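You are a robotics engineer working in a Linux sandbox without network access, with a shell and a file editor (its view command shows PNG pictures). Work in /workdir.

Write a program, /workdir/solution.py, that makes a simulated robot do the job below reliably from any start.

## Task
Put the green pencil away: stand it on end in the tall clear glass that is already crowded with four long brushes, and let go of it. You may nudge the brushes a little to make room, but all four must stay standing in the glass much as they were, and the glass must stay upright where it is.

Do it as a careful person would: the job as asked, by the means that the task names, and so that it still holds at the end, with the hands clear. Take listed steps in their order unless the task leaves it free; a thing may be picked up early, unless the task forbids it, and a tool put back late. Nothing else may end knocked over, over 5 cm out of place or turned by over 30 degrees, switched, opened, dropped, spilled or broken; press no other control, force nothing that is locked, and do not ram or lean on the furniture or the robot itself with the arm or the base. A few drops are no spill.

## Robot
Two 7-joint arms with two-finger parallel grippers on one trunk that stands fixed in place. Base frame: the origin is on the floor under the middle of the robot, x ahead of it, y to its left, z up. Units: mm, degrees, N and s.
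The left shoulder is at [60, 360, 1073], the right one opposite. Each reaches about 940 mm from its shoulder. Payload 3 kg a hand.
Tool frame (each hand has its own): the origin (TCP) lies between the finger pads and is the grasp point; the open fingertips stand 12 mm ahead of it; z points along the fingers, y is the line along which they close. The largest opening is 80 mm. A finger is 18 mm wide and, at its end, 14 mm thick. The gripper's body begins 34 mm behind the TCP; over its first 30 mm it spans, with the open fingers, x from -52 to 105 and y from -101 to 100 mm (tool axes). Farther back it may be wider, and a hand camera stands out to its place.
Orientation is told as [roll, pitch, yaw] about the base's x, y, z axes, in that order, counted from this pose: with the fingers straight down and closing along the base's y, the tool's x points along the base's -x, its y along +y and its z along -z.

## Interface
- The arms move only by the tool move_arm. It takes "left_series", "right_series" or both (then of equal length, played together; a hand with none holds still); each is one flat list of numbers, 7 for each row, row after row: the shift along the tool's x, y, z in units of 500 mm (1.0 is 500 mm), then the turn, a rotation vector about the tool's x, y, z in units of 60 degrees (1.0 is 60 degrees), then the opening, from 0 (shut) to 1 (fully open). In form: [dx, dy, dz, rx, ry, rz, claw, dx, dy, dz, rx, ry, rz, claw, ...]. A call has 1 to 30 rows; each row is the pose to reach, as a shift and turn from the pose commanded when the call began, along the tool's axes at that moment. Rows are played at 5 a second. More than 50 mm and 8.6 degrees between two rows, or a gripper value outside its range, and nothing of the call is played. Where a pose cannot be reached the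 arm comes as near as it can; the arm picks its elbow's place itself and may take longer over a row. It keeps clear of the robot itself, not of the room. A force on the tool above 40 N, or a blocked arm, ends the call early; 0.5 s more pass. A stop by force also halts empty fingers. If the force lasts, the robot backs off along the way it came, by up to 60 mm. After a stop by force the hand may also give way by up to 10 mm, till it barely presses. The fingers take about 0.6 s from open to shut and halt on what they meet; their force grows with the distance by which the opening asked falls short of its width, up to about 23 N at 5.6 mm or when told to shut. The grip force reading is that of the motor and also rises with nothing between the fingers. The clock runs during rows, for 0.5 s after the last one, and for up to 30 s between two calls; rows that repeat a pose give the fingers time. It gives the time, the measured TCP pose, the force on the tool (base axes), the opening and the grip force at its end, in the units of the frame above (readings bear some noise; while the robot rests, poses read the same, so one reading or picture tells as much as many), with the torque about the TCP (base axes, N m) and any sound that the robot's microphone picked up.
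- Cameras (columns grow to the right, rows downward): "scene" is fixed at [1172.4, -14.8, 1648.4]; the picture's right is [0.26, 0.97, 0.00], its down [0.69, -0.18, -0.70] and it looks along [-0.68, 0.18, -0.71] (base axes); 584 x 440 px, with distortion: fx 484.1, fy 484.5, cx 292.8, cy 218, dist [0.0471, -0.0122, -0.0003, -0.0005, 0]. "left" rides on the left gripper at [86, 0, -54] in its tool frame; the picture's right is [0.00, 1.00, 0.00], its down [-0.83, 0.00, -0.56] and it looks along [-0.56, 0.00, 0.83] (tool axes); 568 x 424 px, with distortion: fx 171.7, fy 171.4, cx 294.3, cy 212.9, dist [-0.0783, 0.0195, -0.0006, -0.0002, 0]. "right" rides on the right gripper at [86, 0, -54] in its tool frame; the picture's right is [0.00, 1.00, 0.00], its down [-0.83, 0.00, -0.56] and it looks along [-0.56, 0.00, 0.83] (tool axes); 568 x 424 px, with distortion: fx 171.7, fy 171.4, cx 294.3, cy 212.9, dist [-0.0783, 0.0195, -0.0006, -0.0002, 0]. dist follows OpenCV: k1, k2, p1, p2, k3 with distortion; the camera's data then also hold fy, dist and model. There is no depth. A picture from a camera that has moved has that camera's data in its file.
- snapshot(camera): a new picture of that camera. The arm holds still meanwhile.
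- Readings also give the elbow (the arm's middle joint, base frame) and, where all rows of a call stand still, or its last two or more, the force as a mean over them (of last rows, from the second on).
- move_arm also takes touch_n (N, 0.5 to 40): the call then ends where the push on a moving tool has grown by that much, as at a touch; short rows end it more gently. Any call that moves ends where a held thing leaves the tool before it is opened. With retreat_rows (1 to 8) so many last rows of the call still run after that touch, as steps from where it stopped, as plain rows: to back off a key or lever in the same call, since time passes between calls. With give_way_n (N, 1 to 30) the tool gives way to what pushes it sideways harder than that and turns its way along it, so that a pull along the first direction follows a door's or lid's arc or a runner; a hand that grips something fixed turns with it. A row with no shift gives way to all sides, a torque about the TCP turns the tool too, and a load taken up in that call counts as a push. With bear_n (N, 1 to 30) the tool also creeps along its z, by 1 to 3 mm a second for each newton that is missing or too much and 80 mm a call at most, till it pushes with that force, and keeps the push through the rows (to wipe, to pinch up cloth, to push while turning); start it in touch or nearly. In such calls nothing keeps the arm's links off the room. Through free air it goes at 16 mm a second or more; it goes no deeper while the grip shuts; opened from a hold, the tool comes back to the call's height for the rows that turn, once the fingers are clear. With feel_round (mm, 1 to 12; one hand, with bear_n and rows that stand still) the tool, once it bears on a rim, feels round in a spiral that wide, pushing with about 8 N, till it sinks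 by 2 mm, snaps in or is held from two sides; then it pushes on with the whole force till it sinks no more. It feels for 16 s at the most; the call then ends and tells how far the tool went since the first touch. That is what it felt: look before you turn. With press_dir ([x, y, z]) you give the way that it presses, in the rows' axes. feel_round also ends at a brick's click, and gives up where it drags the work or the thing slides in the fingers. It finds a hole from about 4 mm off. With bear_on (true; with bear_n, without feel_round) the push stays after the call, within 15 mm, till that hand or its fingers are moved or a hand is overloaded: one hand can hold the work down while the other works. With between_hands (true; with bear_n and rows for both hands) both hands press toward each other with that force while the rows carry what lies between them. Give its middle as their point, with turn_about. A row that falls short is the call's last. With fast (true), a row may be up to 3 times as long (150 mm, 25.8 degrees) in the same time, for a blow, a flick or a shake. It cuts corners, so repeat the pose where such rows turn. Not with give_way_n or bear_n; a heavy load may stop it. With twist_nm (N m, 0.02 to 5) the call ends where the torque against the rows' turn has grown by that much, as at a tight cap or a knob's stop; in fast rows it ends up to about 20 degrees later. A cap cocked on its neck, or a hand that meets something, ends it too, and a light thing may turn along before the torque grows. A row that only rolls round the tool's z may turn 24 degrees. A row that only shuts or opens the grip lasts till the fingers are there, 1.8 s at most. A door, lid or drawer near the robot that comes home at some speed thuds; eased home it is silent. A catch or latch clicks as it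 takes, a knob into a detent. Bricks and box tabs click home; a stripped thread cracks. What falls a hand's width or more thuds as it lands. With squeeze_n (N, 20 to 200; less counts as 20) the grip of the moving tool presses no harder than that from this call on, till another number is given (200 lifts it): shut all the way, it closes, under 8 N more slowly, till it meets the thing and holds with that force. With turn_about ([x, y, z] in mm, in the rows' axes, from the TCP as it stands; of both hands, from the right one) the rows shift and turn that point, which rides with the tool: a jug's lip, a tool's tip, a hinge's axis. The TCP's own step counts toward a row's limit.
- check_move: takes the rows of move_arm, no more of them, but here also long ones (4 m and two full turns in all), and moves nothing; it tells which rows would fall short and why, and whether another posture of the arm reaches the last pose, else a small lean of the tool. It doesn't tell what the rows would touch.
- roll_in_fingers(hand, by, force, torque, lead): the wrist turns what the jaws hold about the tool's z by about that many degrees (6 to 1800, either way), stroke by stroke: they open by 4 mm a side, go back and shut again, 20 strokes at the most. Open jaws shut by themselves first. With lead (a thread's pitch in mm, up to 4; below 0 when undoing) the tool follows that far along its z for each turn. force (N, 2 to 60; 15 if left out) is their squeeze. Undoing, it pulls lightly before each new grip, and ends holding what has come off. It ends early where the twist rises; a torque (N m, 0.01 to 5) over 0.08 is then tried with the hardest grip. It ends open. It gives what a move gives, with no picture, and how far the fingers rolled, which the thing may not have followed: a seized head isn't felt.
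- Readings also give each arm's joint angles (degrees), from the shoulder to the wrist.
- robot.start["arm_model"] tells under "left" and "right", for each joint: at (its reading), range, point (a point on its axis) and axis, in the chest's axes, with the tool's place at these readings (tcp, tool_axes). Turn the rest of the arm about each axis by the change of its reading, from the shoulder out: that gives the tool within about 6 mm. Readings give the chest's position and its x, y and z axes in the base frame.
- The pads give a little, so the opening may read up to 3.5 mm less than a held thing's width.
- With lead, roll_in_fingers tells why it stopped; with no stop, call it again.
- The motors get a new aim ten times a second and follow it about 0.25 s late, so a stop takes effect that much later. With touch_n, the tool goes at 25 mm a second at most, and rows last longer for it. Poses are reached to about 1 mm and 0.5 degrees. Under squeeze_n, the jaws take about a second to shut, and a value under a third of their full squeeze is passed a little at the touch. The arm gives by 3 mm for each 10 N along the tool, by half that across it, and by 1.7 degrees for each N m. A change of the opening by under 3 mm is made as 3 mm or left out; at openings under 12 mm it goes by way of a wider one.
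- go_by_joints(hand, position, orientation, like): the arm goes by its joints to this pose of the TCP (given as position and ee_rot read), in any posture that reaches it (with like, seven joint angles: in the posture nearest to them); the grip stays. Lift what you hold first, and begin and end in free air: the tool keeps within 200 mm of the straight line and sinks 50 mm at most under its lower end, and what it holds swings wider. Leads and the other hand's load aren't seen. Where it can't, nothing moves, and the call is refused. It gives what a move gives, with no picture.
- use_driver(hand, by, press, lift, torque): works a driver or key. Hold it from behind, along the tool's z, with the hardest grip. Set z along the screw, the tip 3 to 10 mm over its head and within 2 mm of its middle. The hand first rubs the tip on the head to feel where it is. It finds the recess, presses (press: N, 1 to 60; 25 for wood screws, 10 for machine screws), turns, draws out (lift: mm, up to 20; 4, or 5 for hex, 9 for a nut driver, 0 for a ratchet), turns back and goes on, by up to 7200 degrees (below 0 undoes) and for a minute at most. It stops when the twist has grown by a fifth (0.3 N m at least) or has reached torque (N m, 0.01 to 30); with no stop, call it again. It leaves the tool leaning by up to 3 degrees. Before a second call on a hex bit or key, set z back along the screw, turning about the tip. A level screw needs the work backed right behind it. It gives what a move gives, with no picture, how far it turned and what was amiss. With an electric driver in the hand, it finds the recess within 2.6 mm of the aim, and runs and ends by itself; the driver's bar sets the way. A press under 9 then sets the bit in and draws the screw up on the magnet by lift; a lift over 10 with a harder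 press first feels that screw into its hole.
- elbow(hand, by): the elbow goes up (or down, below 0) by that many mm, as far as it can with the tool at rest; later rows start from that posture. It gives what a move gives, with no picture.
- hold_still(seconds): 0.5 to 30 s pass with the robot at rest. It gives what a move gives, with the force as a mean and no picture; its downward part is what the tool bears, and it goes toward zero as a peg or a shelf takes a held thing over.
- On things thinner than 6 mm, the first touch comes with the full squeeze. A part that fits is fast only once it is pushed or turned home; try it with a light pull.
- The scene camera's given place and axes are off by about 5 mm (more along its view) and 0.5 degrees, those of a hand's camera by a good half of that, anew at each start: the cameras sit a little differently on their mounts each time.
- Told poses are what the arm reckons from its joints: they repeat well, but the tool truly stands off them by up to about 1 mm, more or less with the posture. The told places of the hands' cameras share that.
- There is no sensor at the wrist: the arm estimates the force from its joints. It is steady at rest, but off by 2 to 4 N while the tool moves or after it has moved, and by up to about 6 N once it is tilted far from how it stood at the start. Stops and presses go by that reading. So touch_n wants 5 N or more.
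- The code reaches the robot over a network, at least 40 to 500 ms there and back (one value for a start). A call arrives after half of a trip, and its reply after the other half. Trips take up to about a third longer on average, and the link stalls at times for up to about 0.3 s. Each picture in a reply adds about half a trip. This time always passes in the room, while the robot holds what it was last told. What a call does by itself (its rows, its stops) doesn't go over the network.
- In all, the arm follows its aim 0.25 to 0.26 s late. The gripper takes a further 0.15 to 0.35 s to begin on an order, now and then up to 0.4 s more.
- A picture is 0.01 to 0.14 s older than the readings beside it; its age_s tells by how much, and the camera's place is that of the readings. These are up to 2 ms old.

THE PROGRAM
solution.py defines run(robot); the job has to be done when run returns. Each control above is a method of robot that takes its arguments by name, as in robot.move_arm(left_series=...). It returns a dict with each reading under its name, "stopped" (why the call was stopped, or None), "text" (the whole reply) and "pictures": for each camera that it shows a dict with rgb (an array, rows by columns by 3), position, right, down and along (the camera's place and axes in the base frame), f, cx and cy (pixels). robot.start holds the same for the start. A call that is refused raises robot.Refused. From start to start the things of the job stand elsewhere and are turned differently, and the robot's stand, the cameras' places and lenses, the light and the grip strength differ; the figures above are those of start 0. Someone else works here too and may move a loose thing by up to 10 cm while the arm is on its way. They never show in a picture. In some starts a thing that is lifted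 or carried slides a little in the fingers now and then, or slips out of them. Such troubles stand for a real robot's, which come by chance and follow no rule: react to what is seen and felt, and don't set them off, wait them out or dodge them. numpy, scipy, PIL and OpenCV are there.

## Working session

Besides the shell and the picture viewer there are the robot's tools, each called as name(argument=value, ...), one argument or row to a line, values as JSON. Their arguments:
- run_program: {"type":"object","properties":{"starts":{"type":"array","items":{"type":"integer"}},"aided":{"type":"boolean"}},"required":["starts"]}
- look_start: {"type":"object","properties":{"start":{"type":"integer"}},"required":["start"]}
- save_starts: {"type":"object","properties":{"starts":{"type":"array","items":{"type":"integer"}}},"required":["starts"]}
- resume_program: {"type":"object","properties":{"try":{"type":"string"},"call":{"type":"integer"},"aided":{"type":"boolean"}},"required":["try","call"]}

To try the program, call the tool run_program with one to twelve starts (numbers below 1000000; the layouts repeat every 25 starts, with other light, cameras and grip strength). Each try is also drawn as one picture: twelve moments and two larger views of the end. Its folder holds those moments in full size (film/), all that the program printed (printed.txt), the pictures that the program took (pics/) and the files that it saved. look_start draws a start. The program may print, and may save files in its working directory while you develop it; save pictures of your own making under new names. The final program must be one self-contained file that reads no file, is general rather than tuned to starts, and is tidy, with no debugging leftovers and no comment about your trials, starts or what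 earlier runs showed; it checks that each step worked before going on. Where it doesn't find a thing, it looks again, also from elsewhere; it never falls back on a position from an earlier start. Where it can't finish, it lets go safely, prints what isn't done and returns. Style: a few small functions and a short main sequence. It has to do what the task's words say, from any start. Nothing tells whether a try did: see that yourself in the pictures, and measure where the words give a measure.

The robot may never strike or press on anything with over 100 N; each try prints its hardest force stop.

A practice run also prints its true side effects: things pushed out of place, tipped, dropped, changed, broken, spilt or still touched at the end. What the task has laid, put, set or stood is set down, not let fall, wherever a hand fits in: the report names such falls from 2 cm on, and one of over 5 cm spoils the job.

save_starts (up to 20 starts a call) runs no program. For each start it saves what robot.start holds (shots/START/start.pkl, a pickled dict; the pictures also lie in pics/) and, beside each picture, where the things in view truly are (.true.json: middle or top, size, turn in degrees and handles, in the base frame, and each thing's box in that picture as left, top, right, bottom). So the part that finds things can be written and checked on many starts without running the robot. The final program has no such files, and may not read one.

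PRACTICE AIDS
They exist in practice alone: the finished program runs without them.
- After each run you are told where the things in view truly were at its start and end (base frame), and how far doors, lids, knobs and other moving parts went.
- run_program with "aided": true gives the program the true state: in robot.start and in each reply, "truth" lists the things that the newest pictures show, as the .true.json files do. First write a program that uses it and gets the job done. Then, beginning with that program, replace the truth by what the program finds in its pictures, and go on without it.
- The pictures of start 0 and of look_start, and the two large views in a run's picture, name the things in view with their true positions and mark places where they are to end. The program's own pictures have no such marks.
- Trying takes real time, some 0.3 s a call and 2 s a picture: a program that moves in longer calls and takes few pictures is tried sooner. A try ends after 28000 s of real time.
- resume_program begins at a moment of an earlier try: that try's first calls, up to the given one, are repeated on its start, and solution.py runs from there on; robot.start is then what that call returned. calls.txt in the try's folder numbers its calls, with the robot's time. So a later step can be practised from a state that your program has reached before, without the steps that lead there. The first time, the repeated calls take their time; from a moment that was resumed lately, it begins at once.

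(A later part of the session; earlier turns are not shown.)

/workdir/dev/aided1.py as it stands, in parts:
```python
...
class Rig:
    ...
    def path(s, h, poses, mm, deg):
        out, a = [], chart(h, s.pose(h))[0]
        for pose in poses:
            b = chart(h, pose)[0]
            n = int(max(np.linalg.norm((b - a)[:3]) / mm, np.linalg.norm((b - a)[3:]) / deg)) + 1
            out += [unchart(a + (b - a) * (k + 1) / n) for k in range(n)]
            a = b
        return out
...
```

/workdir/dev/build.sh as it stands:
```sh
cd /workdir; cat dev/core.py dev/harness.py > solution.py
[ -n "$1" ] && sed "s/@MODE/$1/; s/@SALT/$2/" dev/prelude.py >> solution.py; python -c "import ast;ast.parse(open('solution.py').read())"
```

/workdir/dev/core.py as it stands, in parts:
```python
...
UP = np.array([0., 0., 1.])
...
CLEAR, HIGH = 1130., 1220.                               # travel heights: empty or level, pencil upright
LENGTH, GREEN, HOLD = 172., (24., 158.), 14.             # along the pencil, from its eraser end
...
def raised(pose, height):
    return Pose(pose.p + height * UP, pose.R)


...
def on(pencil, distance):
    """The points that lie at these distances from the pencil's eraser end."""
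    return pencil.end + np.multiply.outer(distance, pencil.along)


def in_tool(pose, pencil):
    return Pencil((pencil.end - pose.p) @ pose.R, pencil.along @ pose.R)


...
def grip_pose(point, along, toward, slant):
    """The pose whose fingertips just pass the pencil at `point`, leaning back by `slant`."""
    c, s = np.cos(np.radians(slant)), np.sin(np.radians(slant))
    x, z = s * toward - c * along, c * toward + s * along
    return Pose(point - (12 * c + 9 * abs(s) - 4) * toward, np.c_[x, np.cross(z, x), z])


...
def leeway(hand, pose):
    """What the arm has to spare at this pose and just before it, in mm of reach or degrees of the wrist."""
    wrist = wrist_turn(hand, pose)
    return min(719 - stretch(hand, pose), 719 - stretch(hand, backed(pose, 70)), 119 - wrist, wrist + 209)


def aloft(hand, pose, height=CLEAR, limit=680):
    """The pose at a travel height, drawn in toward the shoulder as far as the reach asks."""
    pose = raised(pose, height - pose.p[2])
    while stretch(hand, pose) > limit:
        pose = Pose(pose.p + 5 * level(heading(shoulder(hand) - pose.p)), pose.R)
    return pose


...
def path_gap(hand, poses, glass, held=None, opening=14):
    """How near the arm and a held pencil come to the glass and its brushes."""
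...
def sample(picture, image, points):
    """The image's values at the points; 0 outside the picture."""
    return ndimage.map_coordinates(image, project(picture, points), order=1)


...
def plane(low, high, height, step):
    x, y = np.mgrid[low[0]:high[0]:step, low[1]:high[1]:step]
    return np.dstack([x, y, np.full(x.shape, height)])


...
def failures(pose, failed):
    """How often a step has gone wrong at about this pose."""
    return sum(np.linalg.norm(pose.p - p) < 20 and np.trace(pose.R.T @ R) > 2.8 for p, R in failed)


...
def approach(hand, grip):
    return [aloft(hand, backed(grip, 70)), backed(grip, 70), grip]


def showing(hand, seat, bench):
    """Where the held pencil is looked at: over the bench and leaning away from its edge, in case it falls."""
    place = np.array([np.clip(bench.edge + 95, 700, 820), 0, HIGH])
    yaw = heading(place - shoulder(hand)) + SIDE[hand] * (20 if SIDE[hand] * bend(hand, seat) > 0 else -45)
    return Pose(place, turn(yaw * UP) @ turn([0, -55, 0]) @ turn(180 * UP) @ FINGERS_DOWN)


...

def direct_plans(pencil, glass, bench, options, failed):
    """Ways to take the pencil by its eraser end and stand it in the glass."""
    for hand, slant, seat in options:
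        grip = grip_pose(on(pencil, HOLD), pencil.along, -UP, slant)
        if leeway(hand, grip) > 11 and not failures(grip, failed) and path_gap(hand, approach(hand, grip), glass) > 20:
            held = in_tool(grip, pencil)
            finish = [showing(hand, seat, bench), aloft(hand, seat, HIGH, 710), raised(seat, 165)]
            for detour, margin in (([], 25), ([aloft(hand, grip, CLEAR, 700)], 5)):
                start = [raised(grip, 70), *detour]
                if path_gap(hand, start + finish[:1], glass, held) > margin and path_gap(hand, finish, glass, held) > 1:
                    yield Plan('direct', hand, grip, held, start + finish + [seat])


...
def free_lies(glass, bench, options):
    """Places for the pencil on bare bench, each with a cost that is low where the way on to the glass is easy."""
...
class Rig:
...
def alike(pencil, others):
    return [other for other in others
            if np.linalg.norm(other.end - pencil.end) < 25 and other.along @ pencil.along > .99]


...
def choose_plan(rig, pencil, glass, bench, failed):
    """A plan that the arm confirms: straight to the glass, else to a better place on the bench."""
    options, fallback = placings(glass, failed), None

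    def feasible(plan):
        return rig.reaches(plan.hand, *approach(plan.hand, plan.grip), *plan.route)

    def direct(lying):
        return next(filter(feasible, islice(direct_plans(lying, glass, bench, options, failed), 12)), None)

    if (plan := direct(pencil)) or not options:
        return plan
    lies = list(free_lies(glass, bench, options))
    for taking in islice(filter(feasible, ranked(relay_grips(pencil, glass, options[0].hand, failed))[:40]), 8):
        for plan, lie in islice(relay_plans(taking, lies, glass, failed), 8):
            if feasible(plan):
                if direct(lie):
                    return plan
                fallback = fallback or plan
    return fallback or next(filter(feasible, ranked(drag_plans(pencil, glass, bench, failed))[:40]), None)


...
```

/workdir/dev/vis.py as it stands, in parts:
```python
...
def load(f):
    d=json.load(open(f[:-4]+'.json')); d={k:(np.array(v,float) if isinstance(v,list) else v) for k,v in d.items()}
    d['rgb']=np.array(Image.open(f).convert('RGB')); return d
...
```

```bash
cd /workdir; python - <<'EOF'
s=open('dev/core.py').read()
def rep(a,b):
    global s
    assert s.count(a)==1,(s.count(a),a)
    s=s.replace(a,b)
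rep('''def direct_plans(pencil, glass, bench, options, failed):
    """Ways to take the pencil by its eraser end and stand it in the glass."""
    for hand, slant, seat in options:
        grip = grip_pose(on(pencil, HOLD), pencil.along, -UP, slant)
        if leeway(hand, grip) > 11 and not failures(grip, failed) and path_gap(hand, approach(hand, grip), glass) > 20:
            held = in_tool(grip, pencil)
            finish = [showing(hand, seat, bench), aloft(hand, seat, HIGH, 710), raised(seat, 165)]
            for detour, margin in (([], 25), ([aloft(hand, grip, CLEAR, 700)], 5)):
''','''def direct_plans(pencil, glass, bench, options, failed, spare):
    """Ways to take the pencil by its eraser end and stand it in the glass, with so much room to spare."""
    for hand, slant, seat in options:
        grip = grip_pose(on(pencil, HOLD), pencil.along, -UP, slant)
        if failures(grip, failed) or leeway(hand, grip) < 11 + spare:
            continue
        if path_gap(hand, approach(hand, grip), glass) > 20 + spare:
            held = in_tool(grip, pencil)
            finish = [showing(hand, seat, bench), aloft(hand, seat, HIGH, 710), raised(seat, 165)]
            for detour, margin in (([], 25 + spare), ([aloft(hand, grip, CLEAR, 700)], 5 + spare)):
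''')
rep('''    def direct(lying):
        return next(filter(feasible, islice(direct_plans(lying, glass, bench, options, failed), 12)), None)

    if (plan := direct(pencil)) or not options:
        return plan
    lies = list(free_lies(glass, bench, options))
''','''    def direct(lying, spare):
        return next(filter(feasible, islice(direct_plans(lying, glass, bench, options, failed, spare), 12)), None)

    if (plan := direct(pencil, 0)) or not options:
        return plan
    lies = [(cost, lie) for cost, lie in free_lies(glass, bench, options) if not alike(lie, [pencil])]
''')
rep("if direct(lie):","if direct(lie, 7):")
open('dev/core.py','w').write(s)
EOF
awk 'length>120 {print FNR": "length": "$0}' dev/core.py; sed -n 345,500p dev/core.py; sh dev/build.sh
```

```text
    under_pencil = np.linalg.norm(grid[:, :, None] - line, axis=3).min(2) < 24
    room = 5 * ndimage.distance_transform_edt(np.pad(seeded((votes > 1) | under_pencil), 1))[1:-1, 1:-1]
    return Bench(grid[np.argmax(np.sum(room > 0, axis=1) > 40), 0, 0], lambda points: at(room, points).min())


# ---------------------------------------------------------------- planning

def failures(pose, failed):
    """How often a step has gone wrong at about this pose."""
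    return sum(np.linalg.norm(pose.p - p) < 20 and np.trace(pose.R.T @ R) > 2.8 for p, R in failed)


def placings(glass, failed):
    """The best poses for holding the pencil in the glass, leaning away from the brushes."""
    brushes, tips, found = brush_points(glass, 0, 24), glass.brushes[:, 1], []
    swept = np.concatenate([brush_points(glass, .65, 9)] + [tips - drop * UP for drop in range(10, 120, 10)])
    for side, (foot, rest) in product(range(0, 360, 15), ((9, 16), (4, 19), (0, 22))):
        along = unit((foot - rest) * level(side) + (FLOOR - RIM) * UP)
        pencil = Pencil(glass.centre + foot * level(side) + FLOOR * UP - LENGTH * along, along)
        room = line_gap(pencil, brushes) - 7
        for way, slant in product(range(0, 360, 6) if room > 0 else (), (0, 10, 20)):
            seat = grip_pose(on(pencil, HOLD), along, unit(level(way) - along * (level(way) @ along)), slant)
            gap = hand_gap(seat, swept) - 4
            for hand in SIDE:
                far = max(stretch(hand, seat), stretch(hand, raised(seat, 160)))
                bent = abs(bend(hand, seat))
                if far < 712 and bent > 25 and gap > -3:
                    cost = max(0, far - 670) / 6 + max(0, 55 - bent) / 5 + rest / 8 - min(gap, 14) - min(room, 10)
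                    cost += 4 * failures(seat, failed)
                    found.append((cost, (hand, slant, way // 18), Placing(hand, slant, seat)))
    best = {}
    for cost, kind, placing in sorted(found, key=lambda entry: entry[0]):
        best.setdefault(kind, (cost, placing))
    return [placing for cost, placing in best.values() if cost < min(entry[0] for entry in best.values()) + 3]


def approach(hand, grip):
    return [aloft(hand, backed(grip, 70)), backed(grip, 70), grip]


def showing(hand, seat, bench):
    """Where the held pencil is looked at: over the bench and leaning away from its edge, in case it falls."""
    place = np.array([np.clip(bench.edge + 95, 700, 820), 0, HIGH])
    yaw = heading(place - shoulder(hand)) + SIDE[hand] * (20 if SIDE[hand] * bend(hand, seat) > 0 else -45)
    return Pose(place, turn(yaw * UP) @ turn([0, -55, 0]) @ turn(180 * UP) @ FINGERS_DOWN)


def watching(hand, shown):
    """The pose from which this hand's camera looks level at the pencil that is shown."""
    return Pose(shown.p + (-185, 205 * SIDE[hand], -10), turn(-55 * SIDE[hand] * UP) @ turn([0, -48, 0]) @ FINGERS_DOWN)


def direct_plans(pencil, glass, bench, options, failed, spare):
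    """Ways to take the pencil by its eraser end and stand it in the glass, with so much room to spare."""
    for hand, slant, seat in options:
        grip = grip_pose(on(pencil, HOLD), pencil.along, -UP, slant)
        if failures(grip, failed) or leeway(hand, grip) < 11 + spare:
            continue
        if path_gap(hand, approach(hand, grip), glass) > 20 + spare:
            held = in_tool(grip, pencil)
            finish = [showing(hand, seat, bench), aloft(hand, seat, HIGH, 710), raised(seat, 165)]
            for detour, margin in (([], 25 + spare), ([aloft(hand, grip, CLEAR, 700)], 5 + spare)):
                start = [raised(grip, 70), *detour]
                if path_gap(hand, start + finish[:1], glass, held) > margin and path_gap(hand, finish, glass, held) > 1:
                    yield Plan('direct', hand, grip, held, start + finish + [seat])


def awkwardness(hand, grip, opening, glass, failed):
    """How poor a pose at the bench is for reach and for room beside the glass; infinite if it will not do."""
    if (spare := leeway(hand, grip)) < 6 or (gap := path_gap(hand, approach(hand, grip), glass, None, opening)) < 2:
        return np.inf
    return max(0, 29 - spare) + max(0, 35 - gap) ** 2 / 10 + 30 * failures(grip, failed)


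def ranked(entries):
    """The choices in (cost, choice) entries that have a finite cost, cheapest first."""
    return [choice for cost, choice in sorted(entries, key=lambda entry: entry[0]) if cost < np.inf]


def relay_grips(pencil, glass, taker, failed):
    """Grips anywhere along the pencil, each with its cost."""
    for hand, way, spot, slant in product(SIDE, (1, -1), SPOTS, SLANTS):
        grip = grip_pose(on(pencil, spot), way * pencil.along, -UP, slant)
        cost = awkwardness(hand, grip, 28, glass, failed) + abs(spot - 86) / 6 + abs(slant) / 4 + 10 * (hand != taker)
        yield cost, Plan('relay', hand, grip, in_tool(grip, pencil), [])


def drag_plans(pencil, glass, bench, failed):
    """Ways to draw the pencil out of a tight or far place with one fingertip of the open hand, each with its cost."""
    for pull in map(level, range(0, 360, 15)):
        way = np.linspace(0, PULL * pull, 7)
        gaps = [min(110, line_gap(pencil, glass.centre + BENCH * UP - shift[None])) for shift in way]
        if min(gaps) < min(gaps[0], 60) - 1 or (on(pencil, LENGTH / 2) + way[-1])[0] < bench.edge + 35:
            continue
        for spot, aside, hand, slant in product(SPOTS, np.outer((47, -47), np.cross(UP, pull)), SIDE, SLANTS):
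            middle = on(pencil, spot) - 5 * pull + aside
            grip = grip_pose(middle, -np.copysign(1, slant) * pull, -UP, slant)
            cost = awkwardness(hand, grip, 80, glass, failed) + abs(spot - 86) / 6
            cost += way[-1, 0] - gaps[-1] - min(bench.room(middle + aside + way), 20)
            yield cost, Plan('drag', hand, grip, None, [Pose(grip.p + way[-1], grip.R)])


def effort(hand, start, goal):
    change = chart(hand, goal) - chart(hand, start)
    return np.hypot(*change[:2]) + abs(change[5])


def free_lies(glass, bench, options):
    """Places for the pencil on bare bench, each with a cost that is low where the way on to the glass is easy."""
    for x, y, angle in product(range(625, 876, 25), range(-450, 551, 50), range(0, 360, 15)):
        lie = Pencil(np.array([x, y, BENCH + 4]) - LENGTH / 2 * level(angle), level(angle))
        space = bench.room(on(lie, np.arange(-20, LENGTH + 5, 12)))
        if space > 30 and line_gap(lie, glass.centre[None] + BENCH * UP) > 110:
            cost = x / 5
            for rank, (hand, slant, seat) in enumerate(options[:4]):
                grip = grip_pose(on(lie, HOLD), lie.along, -UP, slant)
                if leeway(hand, grip) > 30:
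                    cost = min(cost, rank + effort(hand, grip, seat) / 15)
            yield cost - min(space, 80) / 2, lie


def relay_plans(taking, lies, glass, failed):
    """Ways to lay the pencil down elsewhere, low over the bench or high over the glass, each with the place."""
    _, hand, grip, held, _ = taking
    found, margin = [], min(15, .7 * path_gap(hand, approach(hand, grip), glass, held))
    for cost, lie in lies:
        axes = turn((heading(lie.along) - heading(grip.R @ held.along)) * UP) @ grip.R
        lay = Pose(lie.end - axes @ held.end, axes)
        if leeway(hand, lay) > 20:
            cost += effort(hand, grip, lay) / 20 + 30 * failures(lay, failed)
            found += [(cost, False, lay, lie), (cost + 20, True, lay, lie)]
    found.sort(key=lambda entry: entry[0])
    for rank in np.unique(np.geomspace(1, len(found), 60).astype(int)) if found else ():
        _, high, lay, lie = found[rank - 1]
        detour = [*approach(hand, grip)[1::-1], *approach(hand, lay)[:2]] if high else []
        route = [raised(grip, 30), *detour, raised(lay, 30)]
        if path_gap(hand, approach(hand, lay), glass) > 25 and path_gap(hand, route, glass, held) > margin:
            yield taking._replace(route=route + [lay]), lie


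# ---------------------------------------------------------------- moving

class Rig:
    """The robot and its last readings, moved by poses in the base frame."""

    def __init__(self, robot):
        self.robot, self.now, self.claw = robot, robot.start, dict.fromkeys(SIDE, 1.)
        self.taken = None                                # the plan by which the pencil is held

    def pose(self, hand):
        axes = Rotation.from_euler('xyz', self.now[hand + '_ee_rot'], degrees=True).as_matrix() @ FINGERS_DOWN
        return Pose(np.array(self.now[hand + '_position'], float), axes)

    def series(self, hand, path):
        p0, R0 = self.pose(hand)
        rows = [(*(p - p0) @ R0 / 500, *Rotation.from_matrix(R0.T @ R).as_rotvec(degrees=True) / 60, self.claw[hand])
```

run_program(
  starts=[100,101,102,103,104,105,106,107],
  aided=true,
)

```text
start 100: the program ran to its end; ended at 1806 s after 732 calls; force stops 0; side effects: eraser was pushed out of place; picture: runs/026_start100/film.png
truly, at the start (base frame, mm): pencil middle [631.0, -140.0, 804.0], turned -101.0 degrees; tall glass middle [641.0, 468.0, 875.0], turned -169.0 degrees; art brush middle [623.0, 458.0, 926.0], turned -151.0 degrees; art brush middle [631.0, 449.0, 926.0], turned -119.0 degrees; art brush middle [648.0, 447.0, 926.0], turned -71.0 degrees; art brush middle [657.0, 456.0, 924.0], turned -75.0 degrees; eraser middle [750.0, -83.0, 806.0], turned -90.0 degrees
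truly, at the end (base frame, mm): pencil middle [639.0, 485.0, 899.0], turned -117.0 degrees; tall glass middle [641.0, 468.0, 875.0], turned -169.0 degrees; art brush middle [623.0, 458.0, 926.0], turned -151.0 degrees; art brush middle [631.0, 449.0, 926.0], turned -119.0 degrees; art brush middle [648.0, 447.0, 926.0], turned -71.0 degrees; art brush middle [657.0, 456.0, 924.0], turned -75.0 degrees
truly, parts that move: engraver hood turns from 0 (shut) to 135 (open) degrees: -0 at the start, -0 to -0 on the way, -0 at the end; engraver power switch turns from -12 (shut) to 12 (open) degrees: -12 at the start, -12 to -12 on the way, -12 at the end; engraver start button slides from 0 (shut) to 3 (open) mm: -0 at the start, -0 to -0 on the way, -0 at the end; engraver park button slides from 0 (shut) to 3 (open) mm: -0 at the start, -0 to -0 on the way, -0 at the end; engraver emergency stop slides from 0 (shut) to 6 (open) mm: 0 at the start, 0 to 0 on the way, 0 at the end
nd_glass [640.2 469. ] n4 err [-0.8  1. ] [0.7s]
find_pencil [714.6 -83.3] 89 err -0.3 -0.6 -0.1 [2.2s]
see_bench 620.0 [0.1s]
choose_plan RELAY right slant 0 at [715. -83.] n3 to [725.  50.] way 0 checks 3 [1.9s]
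Trying again: the fingers did not shut on the pencil
find_glass [640.2 469.3] n4 err [-0.8  1.3] [1.0s]
find_pencil [713.1 -82.9] 88 err 0.1 -0.1 -0.0 [2.2s]
see_bench 620.0 [0.1s]
choose_plan RELAY left slant -0 at [715. -17.] n3 to [783. 307.] way 0 checks 3 [2.1s]
Trying again: the pencil has slipped out of the fingers
find_glass [640.  469.3] n4 err [-1.   1.3] [1.0s]
find_pencil [703.2 -43.5] 84 err 0.5 -0.2 -0.4 [2.1s]
see_bench 620.0 [0.1s]
choose_plan RELAY left slant -0 at [700. -69.] n3 to [718. 325.] way 0 checks 3 [2.0s]
Trying again: the fingers did not shut on the pencil
find_glass [640.  469.2] n4 err [-1.   1.2] [0.7s]
find_pencil [682.9 -40.8] 85 err 0.2 0.2 -0.2 [2.1s]
see_bench 620.0 [0.1s]
choose_plan RELAY left slant -0 at [683. -41.] n3 to [750. 300.] way 0 checks 3 [2.1s]
Trying again: the fingers did not shut on the pencil
find_glass [640.2 469.2] n4 err [-0.8  1.2] [1.0s]
find_pencil [682.7 -40.9] 85 err 0.1 0.3 -0.0 [2.1s]
see_bench 620.0 [0.1s]
choose_plan RELAY left slant -0 at [680. -67.] n3 to [718. 325.] way 0 checks 3 [2.0s]
Trying again: the fingers did not shut on the pencil
find_glass [640.2 469.2] n4 err [-0.8  1.2] [0.7s]
find_pencil [679.3 -40.9] 85 err 0.2 -0.3 -0.1 [2.2s]
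see_bench 620.0 [0.1s]
choose_plan RELAY left slant -0 at [682.  -7.] n3 to [734. 333.] way 0 checks 3 [1.9s]
Trying again: the pencil has slipped out of the fingers
find_glass [639.8 469.2] n4 err [-1.2  1.2] [0.9s]
find_pencil [688.2  22.2] 83 err 1.1 0.9 0.2 [2.1s]
see_bench 620.0 [0.1s]
choose_plan RELAY left slant -0 at [688.  22.] n3 to [725. 300.] way 0 checks 3 [2.1s]
find_glass [640.3 469. ] n4 err [-0.7  1. ] [0.6s]
find_pencil [724.5 300.7] 75 err 1.5 1.0 0.8 [2.0s]
see_bench 620.0 [0.1s]
choose_plan DIRECT left slant 0 at [706. 231.] n5 to [634. 491.] way -108 checks 1 [0.6s]
Trying again: the pencil has slipped out of the fingers
find_glass [640.2 469. ] n4 err [-0.8  1. ] [0.7s]
find_pencil [715.8 279.6] 75 err 0.2 1.3 0.1 [2.1s]
see_bench 620.0 [0.1s]
choose_plan DIRECT left slant 0 at [697. 210.] n5 to [628. 485.] way -108 checks 1 [0.8s]
see_sag 2.361252879430177 inhand [-0.8 -0.7  3.2] sag 2.4 [0.1s]
find_glass [640.2 469.2] n4 err [-0.8  1.2] [0.9s]
Done: the pencil stands in the glass, and the brushes are as they were.

start 101: the program ran to its end; ended at 193 s after 71 calls; force stops 0; side effects: none; picture: runs/026_start101/film.png
truly, at the start (base frame, mm): pencil middle [801.0, -37.0, 804.0], turned 116.0 degrees; tall glass middle [737.0, 202.0, 875.0], turned -31.0 degrees; art brush middle [757.0, 197.0, 926.0], turned -13.0 degrees; art brush middle [758.0, 209.0, 926.0], turned 18.0 degrees; art brush middle [746.0, 222.0, 926.0], turned 66.0 degrees; art brush middle [733.0, 221.0, 924.0], turned 63.0 degrees
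truly, at the end (base frame, mm): pencil middle [730.0, 184.0, 900.0], turned 61.0 degrees; tall glass middle [737.0, 202.0, 875.0], turned -31.0 degrees; art brush middle [757.0, 197.0, 926.0], turned -13.0 degrees; art brush middle [758.0, 209.0, 926.0], turned 18.0 degrees; art brush middle [746.0, 222.0, 926.0], turned 66.0 degrees; art brush middle [733.0, 221.0, 924.0], turned 63.0 degrees
truly, parts that move: engraver hood turns from 0 (shut) to 135 (open) degrees: -0 at the start, -0 to -0 on the way, -0 at the end; engraver emergency stop slides from 0 (shut) to 6 (open) mm: 0 at the start, 0 to 0 on the way, 0 at the end; right work clamp turns from 0 (shut) to 90 (open) degrees: 90 at the start, 90 to 90 on the way, 90 at the end; engraver bed slides from 0 (shut) to 175 (open) mm: 0 at the start, 0 to 0 on the way, 0 at the end
find_glass [736.8 201.5] n4 err [-0.2 -0.5] [0.3s]
find_pencil [802.5 -35.5] 116 err 0.7 -2.0 -0.3 [2.2s]
see_bench 665.0 [0.1s]
choose_plan RELAY left slant 12 at [788.  -5.] n7 to [758. 421.] way 60 checks 3 [1.5s]
find_glass [737.3 201.3] n4 err [ 0.3 -0.7] [0.3s]
find_pencil [776.3 448.4] -120 err -1.0 0.9 0.4 [2.1s]
see_bench 670.0 [0.1s]
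choose_plan DIRECT left slant 0 at [812. 511.] n6 to [727. 179.] way 42 checks 1 [0.6s]
see_sag -0.6490865374978679 inhand [-1.2 -0.2  0.9] sag 0.6 [0.1s]
find_glass [737.  201.3] n4 err [ 0.  -0.7] [0.3s]
Done: the pencil stands in the glass, and the brushes are as they were.

start 102: the program ran to its end; ended at 265 s after 95 calls; force stops 0; side effects: none; picture: runs/026_start102/film.png
truly, at the start (base frame, mm): pencil middle [811.0, -169.0, 804.0], turned -84.0 degrees; tall glass middle [770.0, 231.0, 875.0], turned -22.0 degrees; art brush middle [791.0, 229.0, 926.0], turned -3.0 degrees; art brush middle [789.0, 241.0, 926.0], turned 28.0 degrees; art brush middle [775.0, 252.0, 926.0], turned 76.0 degrees; art brush middle [763.0, 249.0, 924.0], turned 73.0 degrees
truly, at the end (base frame, mm): pencil middle [762.0, 218.0, 899.0], turned 35.0 degrees; tall glass middle [770.0, 231.0, 875.0], turned -22.0 degrees; art brush middle [791.0, 229.0, 926.0], turned -3.0 degrees; art brush middle [789.0, 241.0, 926.0], turned 28.0 degrees; art brush middle [775.0, 252.0, 926.0], turned 76.0 degrees; art brush middle [763.0, 249.0, 924.0], turned 73.0 degrees; eraser middle [729.0, -300.0, 806.0], turned -90.0 degrees
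truly, parts that move: engraver emergency stop slides from 0 (shut) to 6 (open) mm: 0 at the start, 0 to 0 on the way, 0 at the end
find_glass [769. 232.] n4 err [-1.  1.] [0.3s]
find_pencil [ 809.3 -168.9] -84 err -0.3 -1.6 -0.1 [2.2s]
see_bench 720.0 [0.1s]
choose_plan RELAY right slant -0 at [ 809. -169.] n3 to [775. -50.] way 0 checks 3 [1.4s]
find_glass [769.2 232.2] n4 err [-0.8  1.2] [0.3s]
find_pencil [774.5 -50.3] -90 err 0.3 -1.5 0.4 [2.1s]
see_bench 720.0 [0.1s]
choose_plan DIRECT left slant 0 at [774.  22.] n5 to [768. 210.] way 48 checks 1 [0.7s]
Trying again: the pencil has slipped out of the fingers
find_glass [769.  232.3] n4 err [-1.   1.3] [0.3s]
find_pencil [773.7 -47.2] -90 err 0.2 -1.3 -0.2 [2.1s]
see_bench 720.0 [0.1s]
choose_plan DIRECT left slant 0 at [774.  25.] n5 to [768. 210.] way 48 checks 1 [0.7s]
see_sag 0.27749444885866353 inhand [-0.3 -0.   0.5] sag 0.4 [0.2s]
find_glass [768.8 232.2] n4 err [-1.2  1.2] [0.3s]
Done: the pencil stands in the glass, and the brushes are as they were.

start 103: the program ran to its end; ended at 115 s after 44 calls; force stops 0; side effects: none; picture: runs/026_start103/film.png
truly, at the start (base frame, mm): pencil middle [758.0, -169.0, 804.0], turned -56.0 degrees; tall glass middle [758.0, 225.0, 875.0], turned -80.0 degrees; art brush middle [768.0, 206.0, 926.0], turned -62.0 degrees; art brush middle [777.0, 214.0, 926.0], turned -30.0 degrees; art brush middle [779.0, 232.0, 926.0], turned 18.0 degrees; art brush middle [770.0, 241.0, 924.0], turned 14.0 degrees
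truly, at the end (base frame, mm): pencil middle [741.0, 231.0, 899.0], turned -47.0 degrees; tall glass middle [758.0, 225.0, 875.0], turned -80.0 degrees; art brush middle [768.0, 206.0, 926.0], turned -62.0 degrees; art brush middle [777.0, 214.0, 926.0], turned -30.0 degrees; art brush middle [779.0, 232.0, 926.0], turned 17.0 degrees; art brush middle [770.0, 241.0, 924.0], turned 14.0 degrees
truly, parts that move: engraver emergency stop slides from 0 (shut) to 6 (open) mm: 0 at the start, 0 to 0 on the way, 0 at the end
find_glass [758.2 225.3] n4 err [0.2 0.3] [0.3s]
find_pencil [ 760.2 -170.2] -56 err 2.2 1.2 0.4 [2.2s]
see_bench 670.0 [0.1s]
choose_plan DIRECT left slant 20 at [ 719. -111.] n5 to [738. 226.] way -59 checks 1 [1.0s]
see_sag 0.11964573839838467 inhand [ 2.8 -0.4 -0.4] sag 0.8 [0.1s]
find_glass [758.  225.5] n4 err [0.  0.5] [0.3s]
Done: the pencil stands in the glass, and the brushes are as they were.

start 104: the program ran to its end; ended at 182 s after 75 calls; force stops 0; side effects: none; picture: runs/026_start104/film.png
truly, at the start (base frame, mm): pencil middle [766.0, -39.0, 804.0], turned -124.0 degrees; tall glass middle [772.0, 92.0, 875.0], turned 114.0 degrees; art brush middle [758.0, 108.0, 926.0], turned 133.0 degrees; art brush middle [751.0, 98.0, 926.0], turned 164.0 degrees; art brush middle [753.0, 80.0, 926.0], turned -148.0 degrees; art brush middle [764.0, 74.0, 924.0], turned -151.0 degrees
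truly, at the end (base frame, mm): pencil middle [783.0, 102.0, 899.0], turned -141.0 degrees; tall glass middle [772.0, 92.0, 875.0], turned 114.0 degrees; art brush middle [758.0, 108.0, 926.0], turned 133.0 degrees; art brush middle [751.0, 98.0, 926.0], turned 164.0 degrees; art brush middle [753.0, 80.0, 926.0], turned -148.0 degrees; art brush middle [764.0, 74.0, 924.0], turned -151.0 degrees
truly, parts that move: engraver emergency stop slides from 0 (shut) to 6 (open) mm: 0 at the start, 0 to 0 on the way, 0 at the end
find_glass [770.7  91.2] n4 err [-1.3 -0.8] [0.3s]
find_pencil [765.  -38.2] -124 err -0.1 -1.3 0.1 [2.2s]
see_bench 670.0 [0.1s]
choose_plan RELAY right slant 12 at [765. -38.] n3 to [ 750. -150.] way 105 checks 6 [1.3s]
find_glass [770.7  92. ] n4 err [-1.3  0. ] [0.3s]
find_pencil [ 749.5 -148.6] -75 err -1.5 -0.1 0.5 [2.2s]
see_bench 670.0 [0.1s]
choose_plan DIRECT left slant 10 at [730. -79.] n6 to [793. 114.] way -97 checks 1 [0.6s]
see_sag -0.25952073963934336 inhand [-2.5 -0.6  0.5] sag -0.2 [0.1s]
find_glass [770.8  91.8] n4 err [-1.2 -0.2] [0.3s]
Done: the pencil stands in the glass, and the brushes are as they were.

start 105: the program ran to its end; ended at 178 s after 72 calls; force stops 0; side effects: none; picture: runs/026_start105/film.png
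truly, at the start (base frame, mm): pencil middle [698.0, 35.0, 804.0], turned 155.0 degrees; tall glass middle [762.0, -93.0, 875.0], turned 46.0 degrees; art brush middle [771.0, -74.0, 926.0], turned 64.0 degrees; art brush middle [760.0, -72.0, 926.0], turned 96.0 degrees; art brush middle [744.0, -80.0, 926.0], turned 144.0 degrees; art brush middle [742.0, -93.0, 924.0], turned 140.0 degrees
truly, at the end (base frame, mm): pencil middle [769.0, -110.0, 899.0], turned 104.0 degrees; tall glass middle [762.0, -93.0, 875.0], turned 46.0 degrees; art brush middle [771.0, -74.0, 926.0], turned 64.0 degrees; art brush middle [760.0, -72.0, 926.0], turned 96.0 degrees; art brush middle [744.0, -80.0, 926.0], turned 144.0 degrees; art brush middle [742.0, -93.0, 924.0], turned 140.0 degrees
find_glass [761.  -92.5] n4 err [-1.   0.5] [0.3s]
find_pencil [696.7  35.2] 155 err 1.3 0.3 0.2 [2.2s]
see_bench 620.0 [0.1s]
choose_plan RELAY right slant -0 at [697.  35.] n7 to [ 725. -300.] way 0 checks 3 [2.0s]
find_glass [761.2 -92.2] n4 err [-0.8  0.8] [0.3s]
find_pencil [ 724.9 -300.1] -75 err 0.1 -0.1 0.1 [2.1s]
see_bench 620.0 [0.1s]
choose_plan DIRECT right slant 0 at [ 706. -231.] n6 to [ 769. -115.] way 84 checks 1 [0.8s]
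see_sag 2.904585355590337 inhand [-1.   0.4  4. ] sag 3.0 [0.2s]
find_glass [761.2 -92.5] n4 err [-0.8  0.5] [0.3s]
Done: the pencil stands in the glass, and the brushes are as they were.

start 106: the program ran to its end; ended at 201 s after 73 calls; force stops 0; side effects: none; picture: runs/026_start106/film.png
truly, at the start (base frame, mm): pencil middle [780.0, -80.0, 804.0], turned -141.0 degrees; tall glass middle [784.0, 171.0, 875.0], turned -89.0 degrees; art brush middle [791.0, 151.0, 926.0], turned -71.0 degrees; art brush middle [801.0, 157.0, 926.0], turned -40.0 degrees; art brush middle [806.0, 174.0, 926.0], turned 8.0 degrees; art brush middle [798.0, 185.0, 924.0], turned 5.0 degrees; eraser middle [800.0, -206.0, 806.0], turned -90.0 degrees
truly, at the end (base frame, mm): pencil middle [774.0, 155.0, 900.0], turned 81.0 degrees; tall glass middle [784.0, 171.0, 875.0], turned -89.0 degrees; art brush middle [791.0, 151.0, 926.0], turned -71.0 degrees; art brush middle [801.0, 157.0, 926.0], turned -40.0 degrees; art brush middle [806.0, 174.0, 926.0], turned 8.0 degrees; art brush middle [798.0, 185.0, 924.0], turned 5.0 degrees
truly, parts that move: engraver emergency stop slides from 0 (shut) to 6 (open) mm: 0 at the start, 0 to 0 on the way, 0 at the end
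find_glass [783.8 169.8] n4 err [-0.2 -1.2] [0.3s]
find_pencil [780.5 -81. ] -141 err 0.3 1.1 0.3 [2.2s]
see_bench 670.0 [0.1s]
choose_plan RELAY right slant -0 at [780. -81.] n3 to [725. -50.] way 0 checks 3 [1.2s]
find_glass [783.8 169.8] n4 err [-0.2 -1.2] [0.3s]
find_pencil [724.8 -51.3] -90 err 0.3 0.8 0.3 [2.1s]
see_bench 670.0 [0.1s]
choose_plan DIRECT left slant 0 at [724.  21.] n6 to [765. 168.] way -60 checks 1 [0.6s]
see_sag -0.02376897652655981 inhand [ 0.7 -0.3  1.1] sag 0.9 [0.1s]
find_glass [783.8 169.8] n4 err [-0.2 -1.2] [0.3s]
Done: the pencil stands in the glass, and the brushes are as they were.

start 107: the program ran to its end; ended at 110 s after 44 calls; force stops 0; side effects: none; picture: runs/026_start107/film.png
truly, at the start (base frame, mm): pencil middle [779.0, 29.0, 804.0], turned -61.0 degrees; tall glass middle [859.0, 238.0, 875.0], turned -94.0 degrees; art brush middle [864.0, 217.0, 926.0], turned -76.0 degrees; art brush middle [875.0, 223.0, 926.0], turned -44.0 degrees; art brush middle [881.0, 239.0, 926.0], turned 4.0 degrees; art brush middle [875.0, 250.0, 924.0], turned 1.0 degrees
truly, at the end (base frame, mm): pencil middle [848.0, 224.0, 899.0], turned 78.0 degrees; tall glass middle [859.0, 238.0, 875.0], turned -94.0 degrees; art brush middle [864.0, 217.0, 926.0], turned -75.0 degrees; art brush middle [875.0, 223.0, 926.0], turned -44.0 degrees; art brush middle [881.0, 239.0, 926.0], turned 4.0 degrees; art brush middle [875.0, 250.0, 924.0], turned 1.0 degrees
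truly, parts that move: engraver emergency stop slides from 0 (shut) to 6 (open) mm: 0 at the start, 0 to 0 on the way, 0 at the end; engraver hood turns from 0 (shut) to 135 (open) degrees: -0 at the start, -0 to -0 on the way, -0 at the end
find_glass [858.  239.5] n4 err [-1.   1.5] [0.3s]
find_pencil [778.4  30. ] -61 err -1.2 -0.0 0.1 [2.2s]
see_bench 620.0 [0.1s]
choose_plan DIRECT left slant 10 at [743.  93.] n5 to [839. 240.] way -65 checks 1 [0.6s]
see_sag -0.5356947805092077 inhand [0.  0.5 0.5] sag 0.4 [0.1s]
find_glass [858.2 240. ] n4 err [-0.8  2. ] [0.3s]
Done: the pencil stands in the glass, and the brushes are as they were.
```

```bash
cd /workdir; grep -v "^find_glass\|^see_bench" runs/026_start100/printed.txt | cut -c1-150; grep "^lower\|^grip" runs/026_start100/trace.txt | cut -c1-130 | head -60; python - <<'EOF'
import pickle,numpy as np,cv2,sys
sys.path.insert(0,'dev')
from core import *
L=pickle.load(open('runs/026_start100/log.pkl','rb')); P=[e for e in L if 'find_pencil' in e['name']]
tiles=[]
for i in range(0,len(P),3):
    e=P[i+1]; T={t['name']:t for t in e['truth']}
    print(i//3,T['pencil']['centre'],T['pencil']['yaw'],T.get('eraser',{}).get('centre'),T.get('eraser',{}).get('yaw'),T.get('eraser',{}).get('size'))
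    g=plane((600,-220),(850,60),804,1.); im=np.dstack([sample(e['pic'],e['pic']['rgb'][...,k].astype(float),g) for k in range(3)])
    tiles.append(im[::-1,::-1].astype(np.uint8))
tiles=tiles[:15]; cv2.imwrite('dev/out.png',np.vstack([np.hstack(tiles[k:k+5]) for k in (0,5,10)])[...,::-1])
EOF
```

```text
find_pencil [ 631.2 -139.5] -101 err -0.5 0.1 0.1 [2.2s]
choose_plan DIRECT left slant 10 at [645. -69.] n5 to [639. 494.] way -108 checks 1 [0.9s]
Trying again: the pencil has slipped out of the fingers
find_pencil [723.2 -83.3] 88 err -0.3 -0.2 -0.5 [2.1s]
choose_plan RELAY left slant 12 at [723. -83.] n3 to [750. 300.] way -105 checks 3 [1.9s]
Trying again: the fingers did not shut on the pencil
find_pencil [723.3 -83.2] 87 err -0.2 -0.3 -0.6 [2.2s]
choose_plan RELAY left slant -33 at [723. -83.] n3 to [725. 200.] way 90 checks 5 [2.2s]
Trying again: the fingers did not shut on the pencil
find_pencil [718.4 -83. ] 92 err 0.0 -0.4 -0.5 [2.2s]
choose_plan RELAY left slant -0 at [717. -49.] n3 to [734. 333.] way 0 checks 3 [2.3s]
Trying again: the fingers did not shut on the pencil
find_pencil [718.3 -83.2] 92 err -0.2 -0.3 -0.5 [2.1s]
choose_plan RELAY left slant 22 at [ 719. -109.] n3 to [737. 277.] way -120 checks 3 [2.1s]
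Trying again: the fingers did not shut on the pencil
find_pencil [714.6 -83.3] 89 err -0.3 -0.6 -0.1 [2.2s]
choose_plan RELAY right slant 0 at [715. -83.] n3 to [725.  50.] way 0 checks 3 [1.9s]
Trying again: the fingers did not shut on the pencil
find_pencil [713.1 -82.9] 88 err 0.1 -0.1 -0.0 [2.2s]
choose_plan RELAY left slant -0 at [715. -17.] n3 to [783. 307.] way 0 checks 3 [2.1s]
Trying again: the pencil has slipped out of the fingers
find_pencil [703.2 -43.5] 84 err 0.5 -0.2 -0.4 [2.1s]
choose_plan RELAY left slant -0 at [700. -69.] n3 to [718. 325.] way 0 checks 3 [2.0s]
Trying again: the fingers did not shut on the pencil
find_pencil [682.9 -40.8] 85 err 0.2 0.2 -0.2 [2.1s]
choose_plan RELAY left slant -0 at [683. -41.] n3 to [750. 300.] way 0 checks 3 [2.1s]
Trying again: the fingers did not shut on the pencil
find_pencil [682.7 -40.9] 85 err 0.1 0.3 -0.0 [2.1s]
choose_plan RELAY left slant -0 at [680. -67.] n3 to [718. 325.] way 0 checks 3 [2.0s]
Trying again: the fingers did not shut on the pencil
find_pencil [679.3 -40.9] 85 err 0.2 -0.3 -0.1 [2.2s]
choose_plan RELAY left slant -0 at [682.  -7.] n3 to [734. 333.] way 0 checks 3 [1.9s]
Trying again: the pencil has slipped out of the fingers
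find_pencil [688.2  22.2] 83 err 1.1 0.9 0.2 [2.1s]
choose_plan RELAY left slant -0 at [688.  22.] n3 to [725. 300.] way 0 checks 3 [2.1s]
find_pencil [724.5 300.7] 75 err 1.5 1.0 0.8 [2.0s]
choose_plan DIRECT left slant 0 at [706. 231.] n5 to [634. 491.] way -108 checks 1 [0.6s]
Trying again: the pencil has slipped out of the fingers
find_pencil [715.8 279.6] 75 err 0.2 1.3 0.1 [2.1s]
choose_plan DIRECT left slant 0 at [697. 210.] n5 to [628. 485.] way -108 checks 1 [0.8s]
see_sag 2.361252879430177 inhand [-0.8 -0.7  3.2] sag 2.4 [0.1s]
Done: the pencil stands in the glass, and the brushes are as they were.
lower left [645.1 -68.8 813.6] err [0.3 0.  8.2] [ 25  49  12  86   1  42 -69] F [-0.9, -0.8, 3.0] open 28.1 t 100.5  stopped in r
grip 0 6.7 F [-0.8, -1.0, 2.9] [645.2 -68.8 813.7]
lower left [723.6 -84.2 825.3] err [ 0.4 -0.9 19.7] [ 26  62  10  59   2  53 -63] F [-1.3, -1.6, 2.4] open 27.4 t 212.9  stopped i
lower left [723.7 -84.2 825.4] err [ 0.5 -0.9 19.8] [ 26  62  10  59   2  53 -63] F [-1.4, -0.3, 1.3] open 27.4 t 214.3  stopped i
grip 0 0.0 F [-1.0, -0.6, 1.3] [723.8 -84.2 825.4]
grip 28 28.1 F [-0.9, -0.6, 1.2] [723.7 -84.3 825.4]
lower left [725.7 -83.  826.5] err [ 2.4  0.2 19.5] [22 59 12 70 30 42 92] F [-0.1, -0.1, 3.7] open 27.8 t 324.8  stopped in row 5
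lower left [725.  -83.1 826.6] err [ 1.7  0.1 19.6] [22 59 12 70 30 41 93] F [0.2, 1.0, 2.8] open 27.8 t 326.2  stopped in row 4 (
grip 0 0.0 F [0.5, 0.9, 4.9] [725.1 -83.  826.6]
grip 28 27.8 F [-1.0, -0.1, 6.3] [725.  -82.9 826.5]
lower left [719.3 -49.8 823.8] err [ 1.9 -0.8 19.8] [ 25  61  12  60 -12  59 -51] F [-2.1, 0.0, 2.3] open 28.1 t 469.2  stopped in
lower left [719.  -50.  823.9] err [ 1.6 -1.  19.9] [ 25  61  12  60 -12  59 -52] F [-1.1, -2.1, 2.9] open 28.1 t 470.6  stopped i
grip 0 0.0 F [-1.0, -2.4, 2.3] [719.  -49.9 823.9]
grip 28 28.1 F [-1.1, -2.3, 2.3] [719.  -49.9 823.9]
lower left [ 721.  -109.1  826.1] err [ 2.   0.  19.6] [ 26  62  12  63  12  44 -66] F [-1.9, -1.7, 2.8] open 27.8 t 578.1  stoppe
lower left [ 720.8 -109.   826. ] err [ 1.8  0.1 19.5] [ 25  62  12  64  12  44 -66] F [-0.2, -1.3, 2.9] open 27.8 t 579.6  stoppe
grip 0 0.0 F [-0.5, -2.0, 3.7] [ 720.9 -109.   826.1]
grip 28 27.8 F [-1.7, -1.6, 4.8] [ 720.8 -108.9  825.8]
lower right [714.6 -84.4 824.4] err [-0.  -1.1 20.4] [ 17  46   7  87  -7  48 -62] F [-0.7, 1.8, -1.1] open 28.1 t 687.5  stopped 
lower right [715.5 -83.5 824.2] err [ 0.9 -0.2 20.2] [ 17  46   7  87  -7  47 -62] F [-0.7, 1.3, -0.2] open 28.1 t 688.9  stopped 
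grip 0 0.0 F [-0.8, 1.6, -0.6] [714.6 -84.  824.2]
grip 28 28.1 F [-0.9, 1.3, -0.7] [714.6 -84.  824.2]
lower left [715.8 -17.3 812.3] err [ 0.4 -0.4  8.3] [ 23  57  10  69 -10  54 -58] F [-1.8, -1.3, 1.8] open 27.8 t 831.0  stopped i
grip 0 6.3 F [-2.2, -1.3, 2.7] [715.1 -17.2 812.6]
lower left [700.6 -69.2 823.6] err [ 0.3  0.1 19.6] [ 27  60  11  63 -11  58 -58] F [-1.9, -1.7, 0.6] open 28.1 t 974.3  stopped i
lower left [701.4 -69.3 823.7] err [ 1.1  0.  19.7] [ 27  60  11  62 -11  59 -58] F [-2.4, -0.8, 1.5] open 28.1 t 975.6  stopped i
grip 0 0.0 F [-2.1, -1.3, 1.3] [700.7 -68.5 823.7]
grip 28 28.1 F [-3.5, -1.3, 1.5] [699.8 -69.  824.2]
lower left [684.8 -42.2 823.4] err [ 1.9 -1.4 19.4] [ 25  53  11  76 -10  52 -57] F [-1.3, -2.0, 1.7] open 27.8 t 1081.7  stopped 
lower left [684.5 -42.3 823.3] err [ 1.6 -1.5 19.3] [ 25  53  11  76 -11  52 -57] F [-1.7, -1.0, 0.5] open 27.8 t 1083.1  stopped 
grip 0 0.0 F [-1.2, -1.0, 1.3] [684.5 -42.4 823.5]
grip 28 28.1 F [-2.2, -1.3, -1.0] [684.1 -41.9 823.9]
lower left [681.8 -67.1 823.8] err [ 1.4 -0.3 19.8] [ 27  56  12  71 -12  55 -55] F [-0.7, 0.7, 1.8] open 28.1 t 1224.3  stopped i
lower left [681.6 -66.8 823.7] err [ 1.2 -0.  19.7] [ 27  56  12  71 -12  55 -55] F [0.1, -0.4, 1.6] open 28.1 t 1225.7  stopped i
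grip 0 0.0 F [-0.2, 0.4, 1.3] [681.6 -66.7 823.8]
grip 28 28.1 F [-0.5, 0.9, 1.4] [681.6 -66.7 823.8]
lower left [682.6  -7.2 812.3] err [ 0.3 -0.2  8.3] [ 23  50  10  82 -10  48 -59] F [-1.8, -0.6, 2.3] open 28.5 t 1332.5  stopped 
grip 0 5.5 F [-1.8, -0.5, 1.7] [682.6  -7.2 812.3]
lower left [688.5  21.5 812.4] err [ 0.3 -0.7  8.4] [ 21  48   9  85 -10  47 -63] F [-3.6, 0.4, 2.3] open 28.5 t 1470.5  stopped i
grip 0 5.5 F [-3.7, 0.3, 1.9] [688.5  21.5 812.4]
lower left [725.4 299.4 812.4] err [ 0.4 -0.6  8.4] [ -3  41  10  99 -10  41 -94] F [-1.4, -0.5, 1.0] open 5.5 t 1479.1  inhand [-
grip 24 23.7 F [-1.7, -0.9, 0.9] [725.4 299.3 812.4]
lower left [705.5 231.2 812.3] err [-0.1 -0.   8.3] [  8  39   3 102  -3  39  88] F [-0.7, -0.5, 1.9] open 28.1 t 1576.2  stopped 
grip 0 6.7 F [-0.8, -0.1, 1.5] [705.5 231.1 812.3]
lower left [697.7 209.  812.5] err [ 0.5 -1.   8.5] [ 10  39   4 102  -4  38  91] F [-1.4, 0.9, -0.3] open 27.8 t 1676.5  stopped 
grip 0 6.7 F [-1.3, 0.8, -0.2] [697.8 209.  812.5]
lower left [628.4 484.1 972.6] err [ 0.6 -1.1  9.4] [-36  54   9  72  51 123  42] F [2.4, 1.6, 7.6] open 6.7 t 1703.1  inhand [-0.
grip 15 14.8 F [2.1, 1.7, 6.5] [628.2 484.3 972.6]
0 [631.0, -140.0, 804.0] -101.0 [750.0, -83.0, 806.0] -90.0 [62.0, 22.0, 12.0]
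1 [723.0, -83.0, 804.0] 88.0 [750.0, -83.0, 806.0] -90.0 [62.0, 22.0, 12.0]
2 [723.0, -83.0, 804.0] 88.0 [749.0, -83.0, 806.0] -89.0 [62.0, 22.0, 12.0]
3 [718.0, -83.0, 804.0] 92.0 [746.0, -82.0, 806.0] -89.0 [62.0, 22.0, 12.0]
4 [718.0, -83.0, 804.0] 92.0 [745.0, -83.0, 806.0] -88.0 [62.0, 22.0, 12.0]
5 [714.0, -83.0, 804.0] 89.0 [742.0, -84.0, 806.0] -92.0 [62.0, 22.0, 12.0]
6 [713.0, -83.0, 804.0] 88.0 [729.0, -83.0, 806.0] -90.0 [62.0, 22.0, 12.0]
7 [703.0, -44.0, 804.0] 84.0 [729.0, -83.0, 806.0] -90.0 [62.0, 22.0, 12.0]
8 [683.0, -41.0, 804.0] 85.0 [714.0, -81.0, 806.0] -90.0 [62.0, 22.0, 12.0]
9 [683.0, -41.0, 804.0] 85.0 [701.0, -79.0, 806.0] -90.0 [62.0, 22.0, 12.0]
10 [679.0, -41.0, 804.0] 85.0 [697.0, -79.0, 806.0] -89.0 [62.0, 22.0, 12.0]
11 [689.0, 21.0, 804.0] 83.0 [697.0, -79.0, 806.0] -89.0 [62.0, 22.0, 12.0]
12 [725.0, 299.0, 804.0] 74.0 None None None
13 [717.0, 279.0, 804.0] 75.0 None None NoneTraceback (most recent call last):
  File "<stdin>", line 11, in <module>
    return _nx.concatenate(arrs, 0, dtype=dtype, casting=casting)
           ~~~~~~~~~~~~~~~^^^^^^^^^^^^^^^^^^^^^^^^^^^^^^^^^^^^^^^
ValueError: all the input array dimensions except for the concatenation axis must match exactly, but along dimension 1, the array at index 0 has size 1400 and the array at index 2 has size 1120
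```

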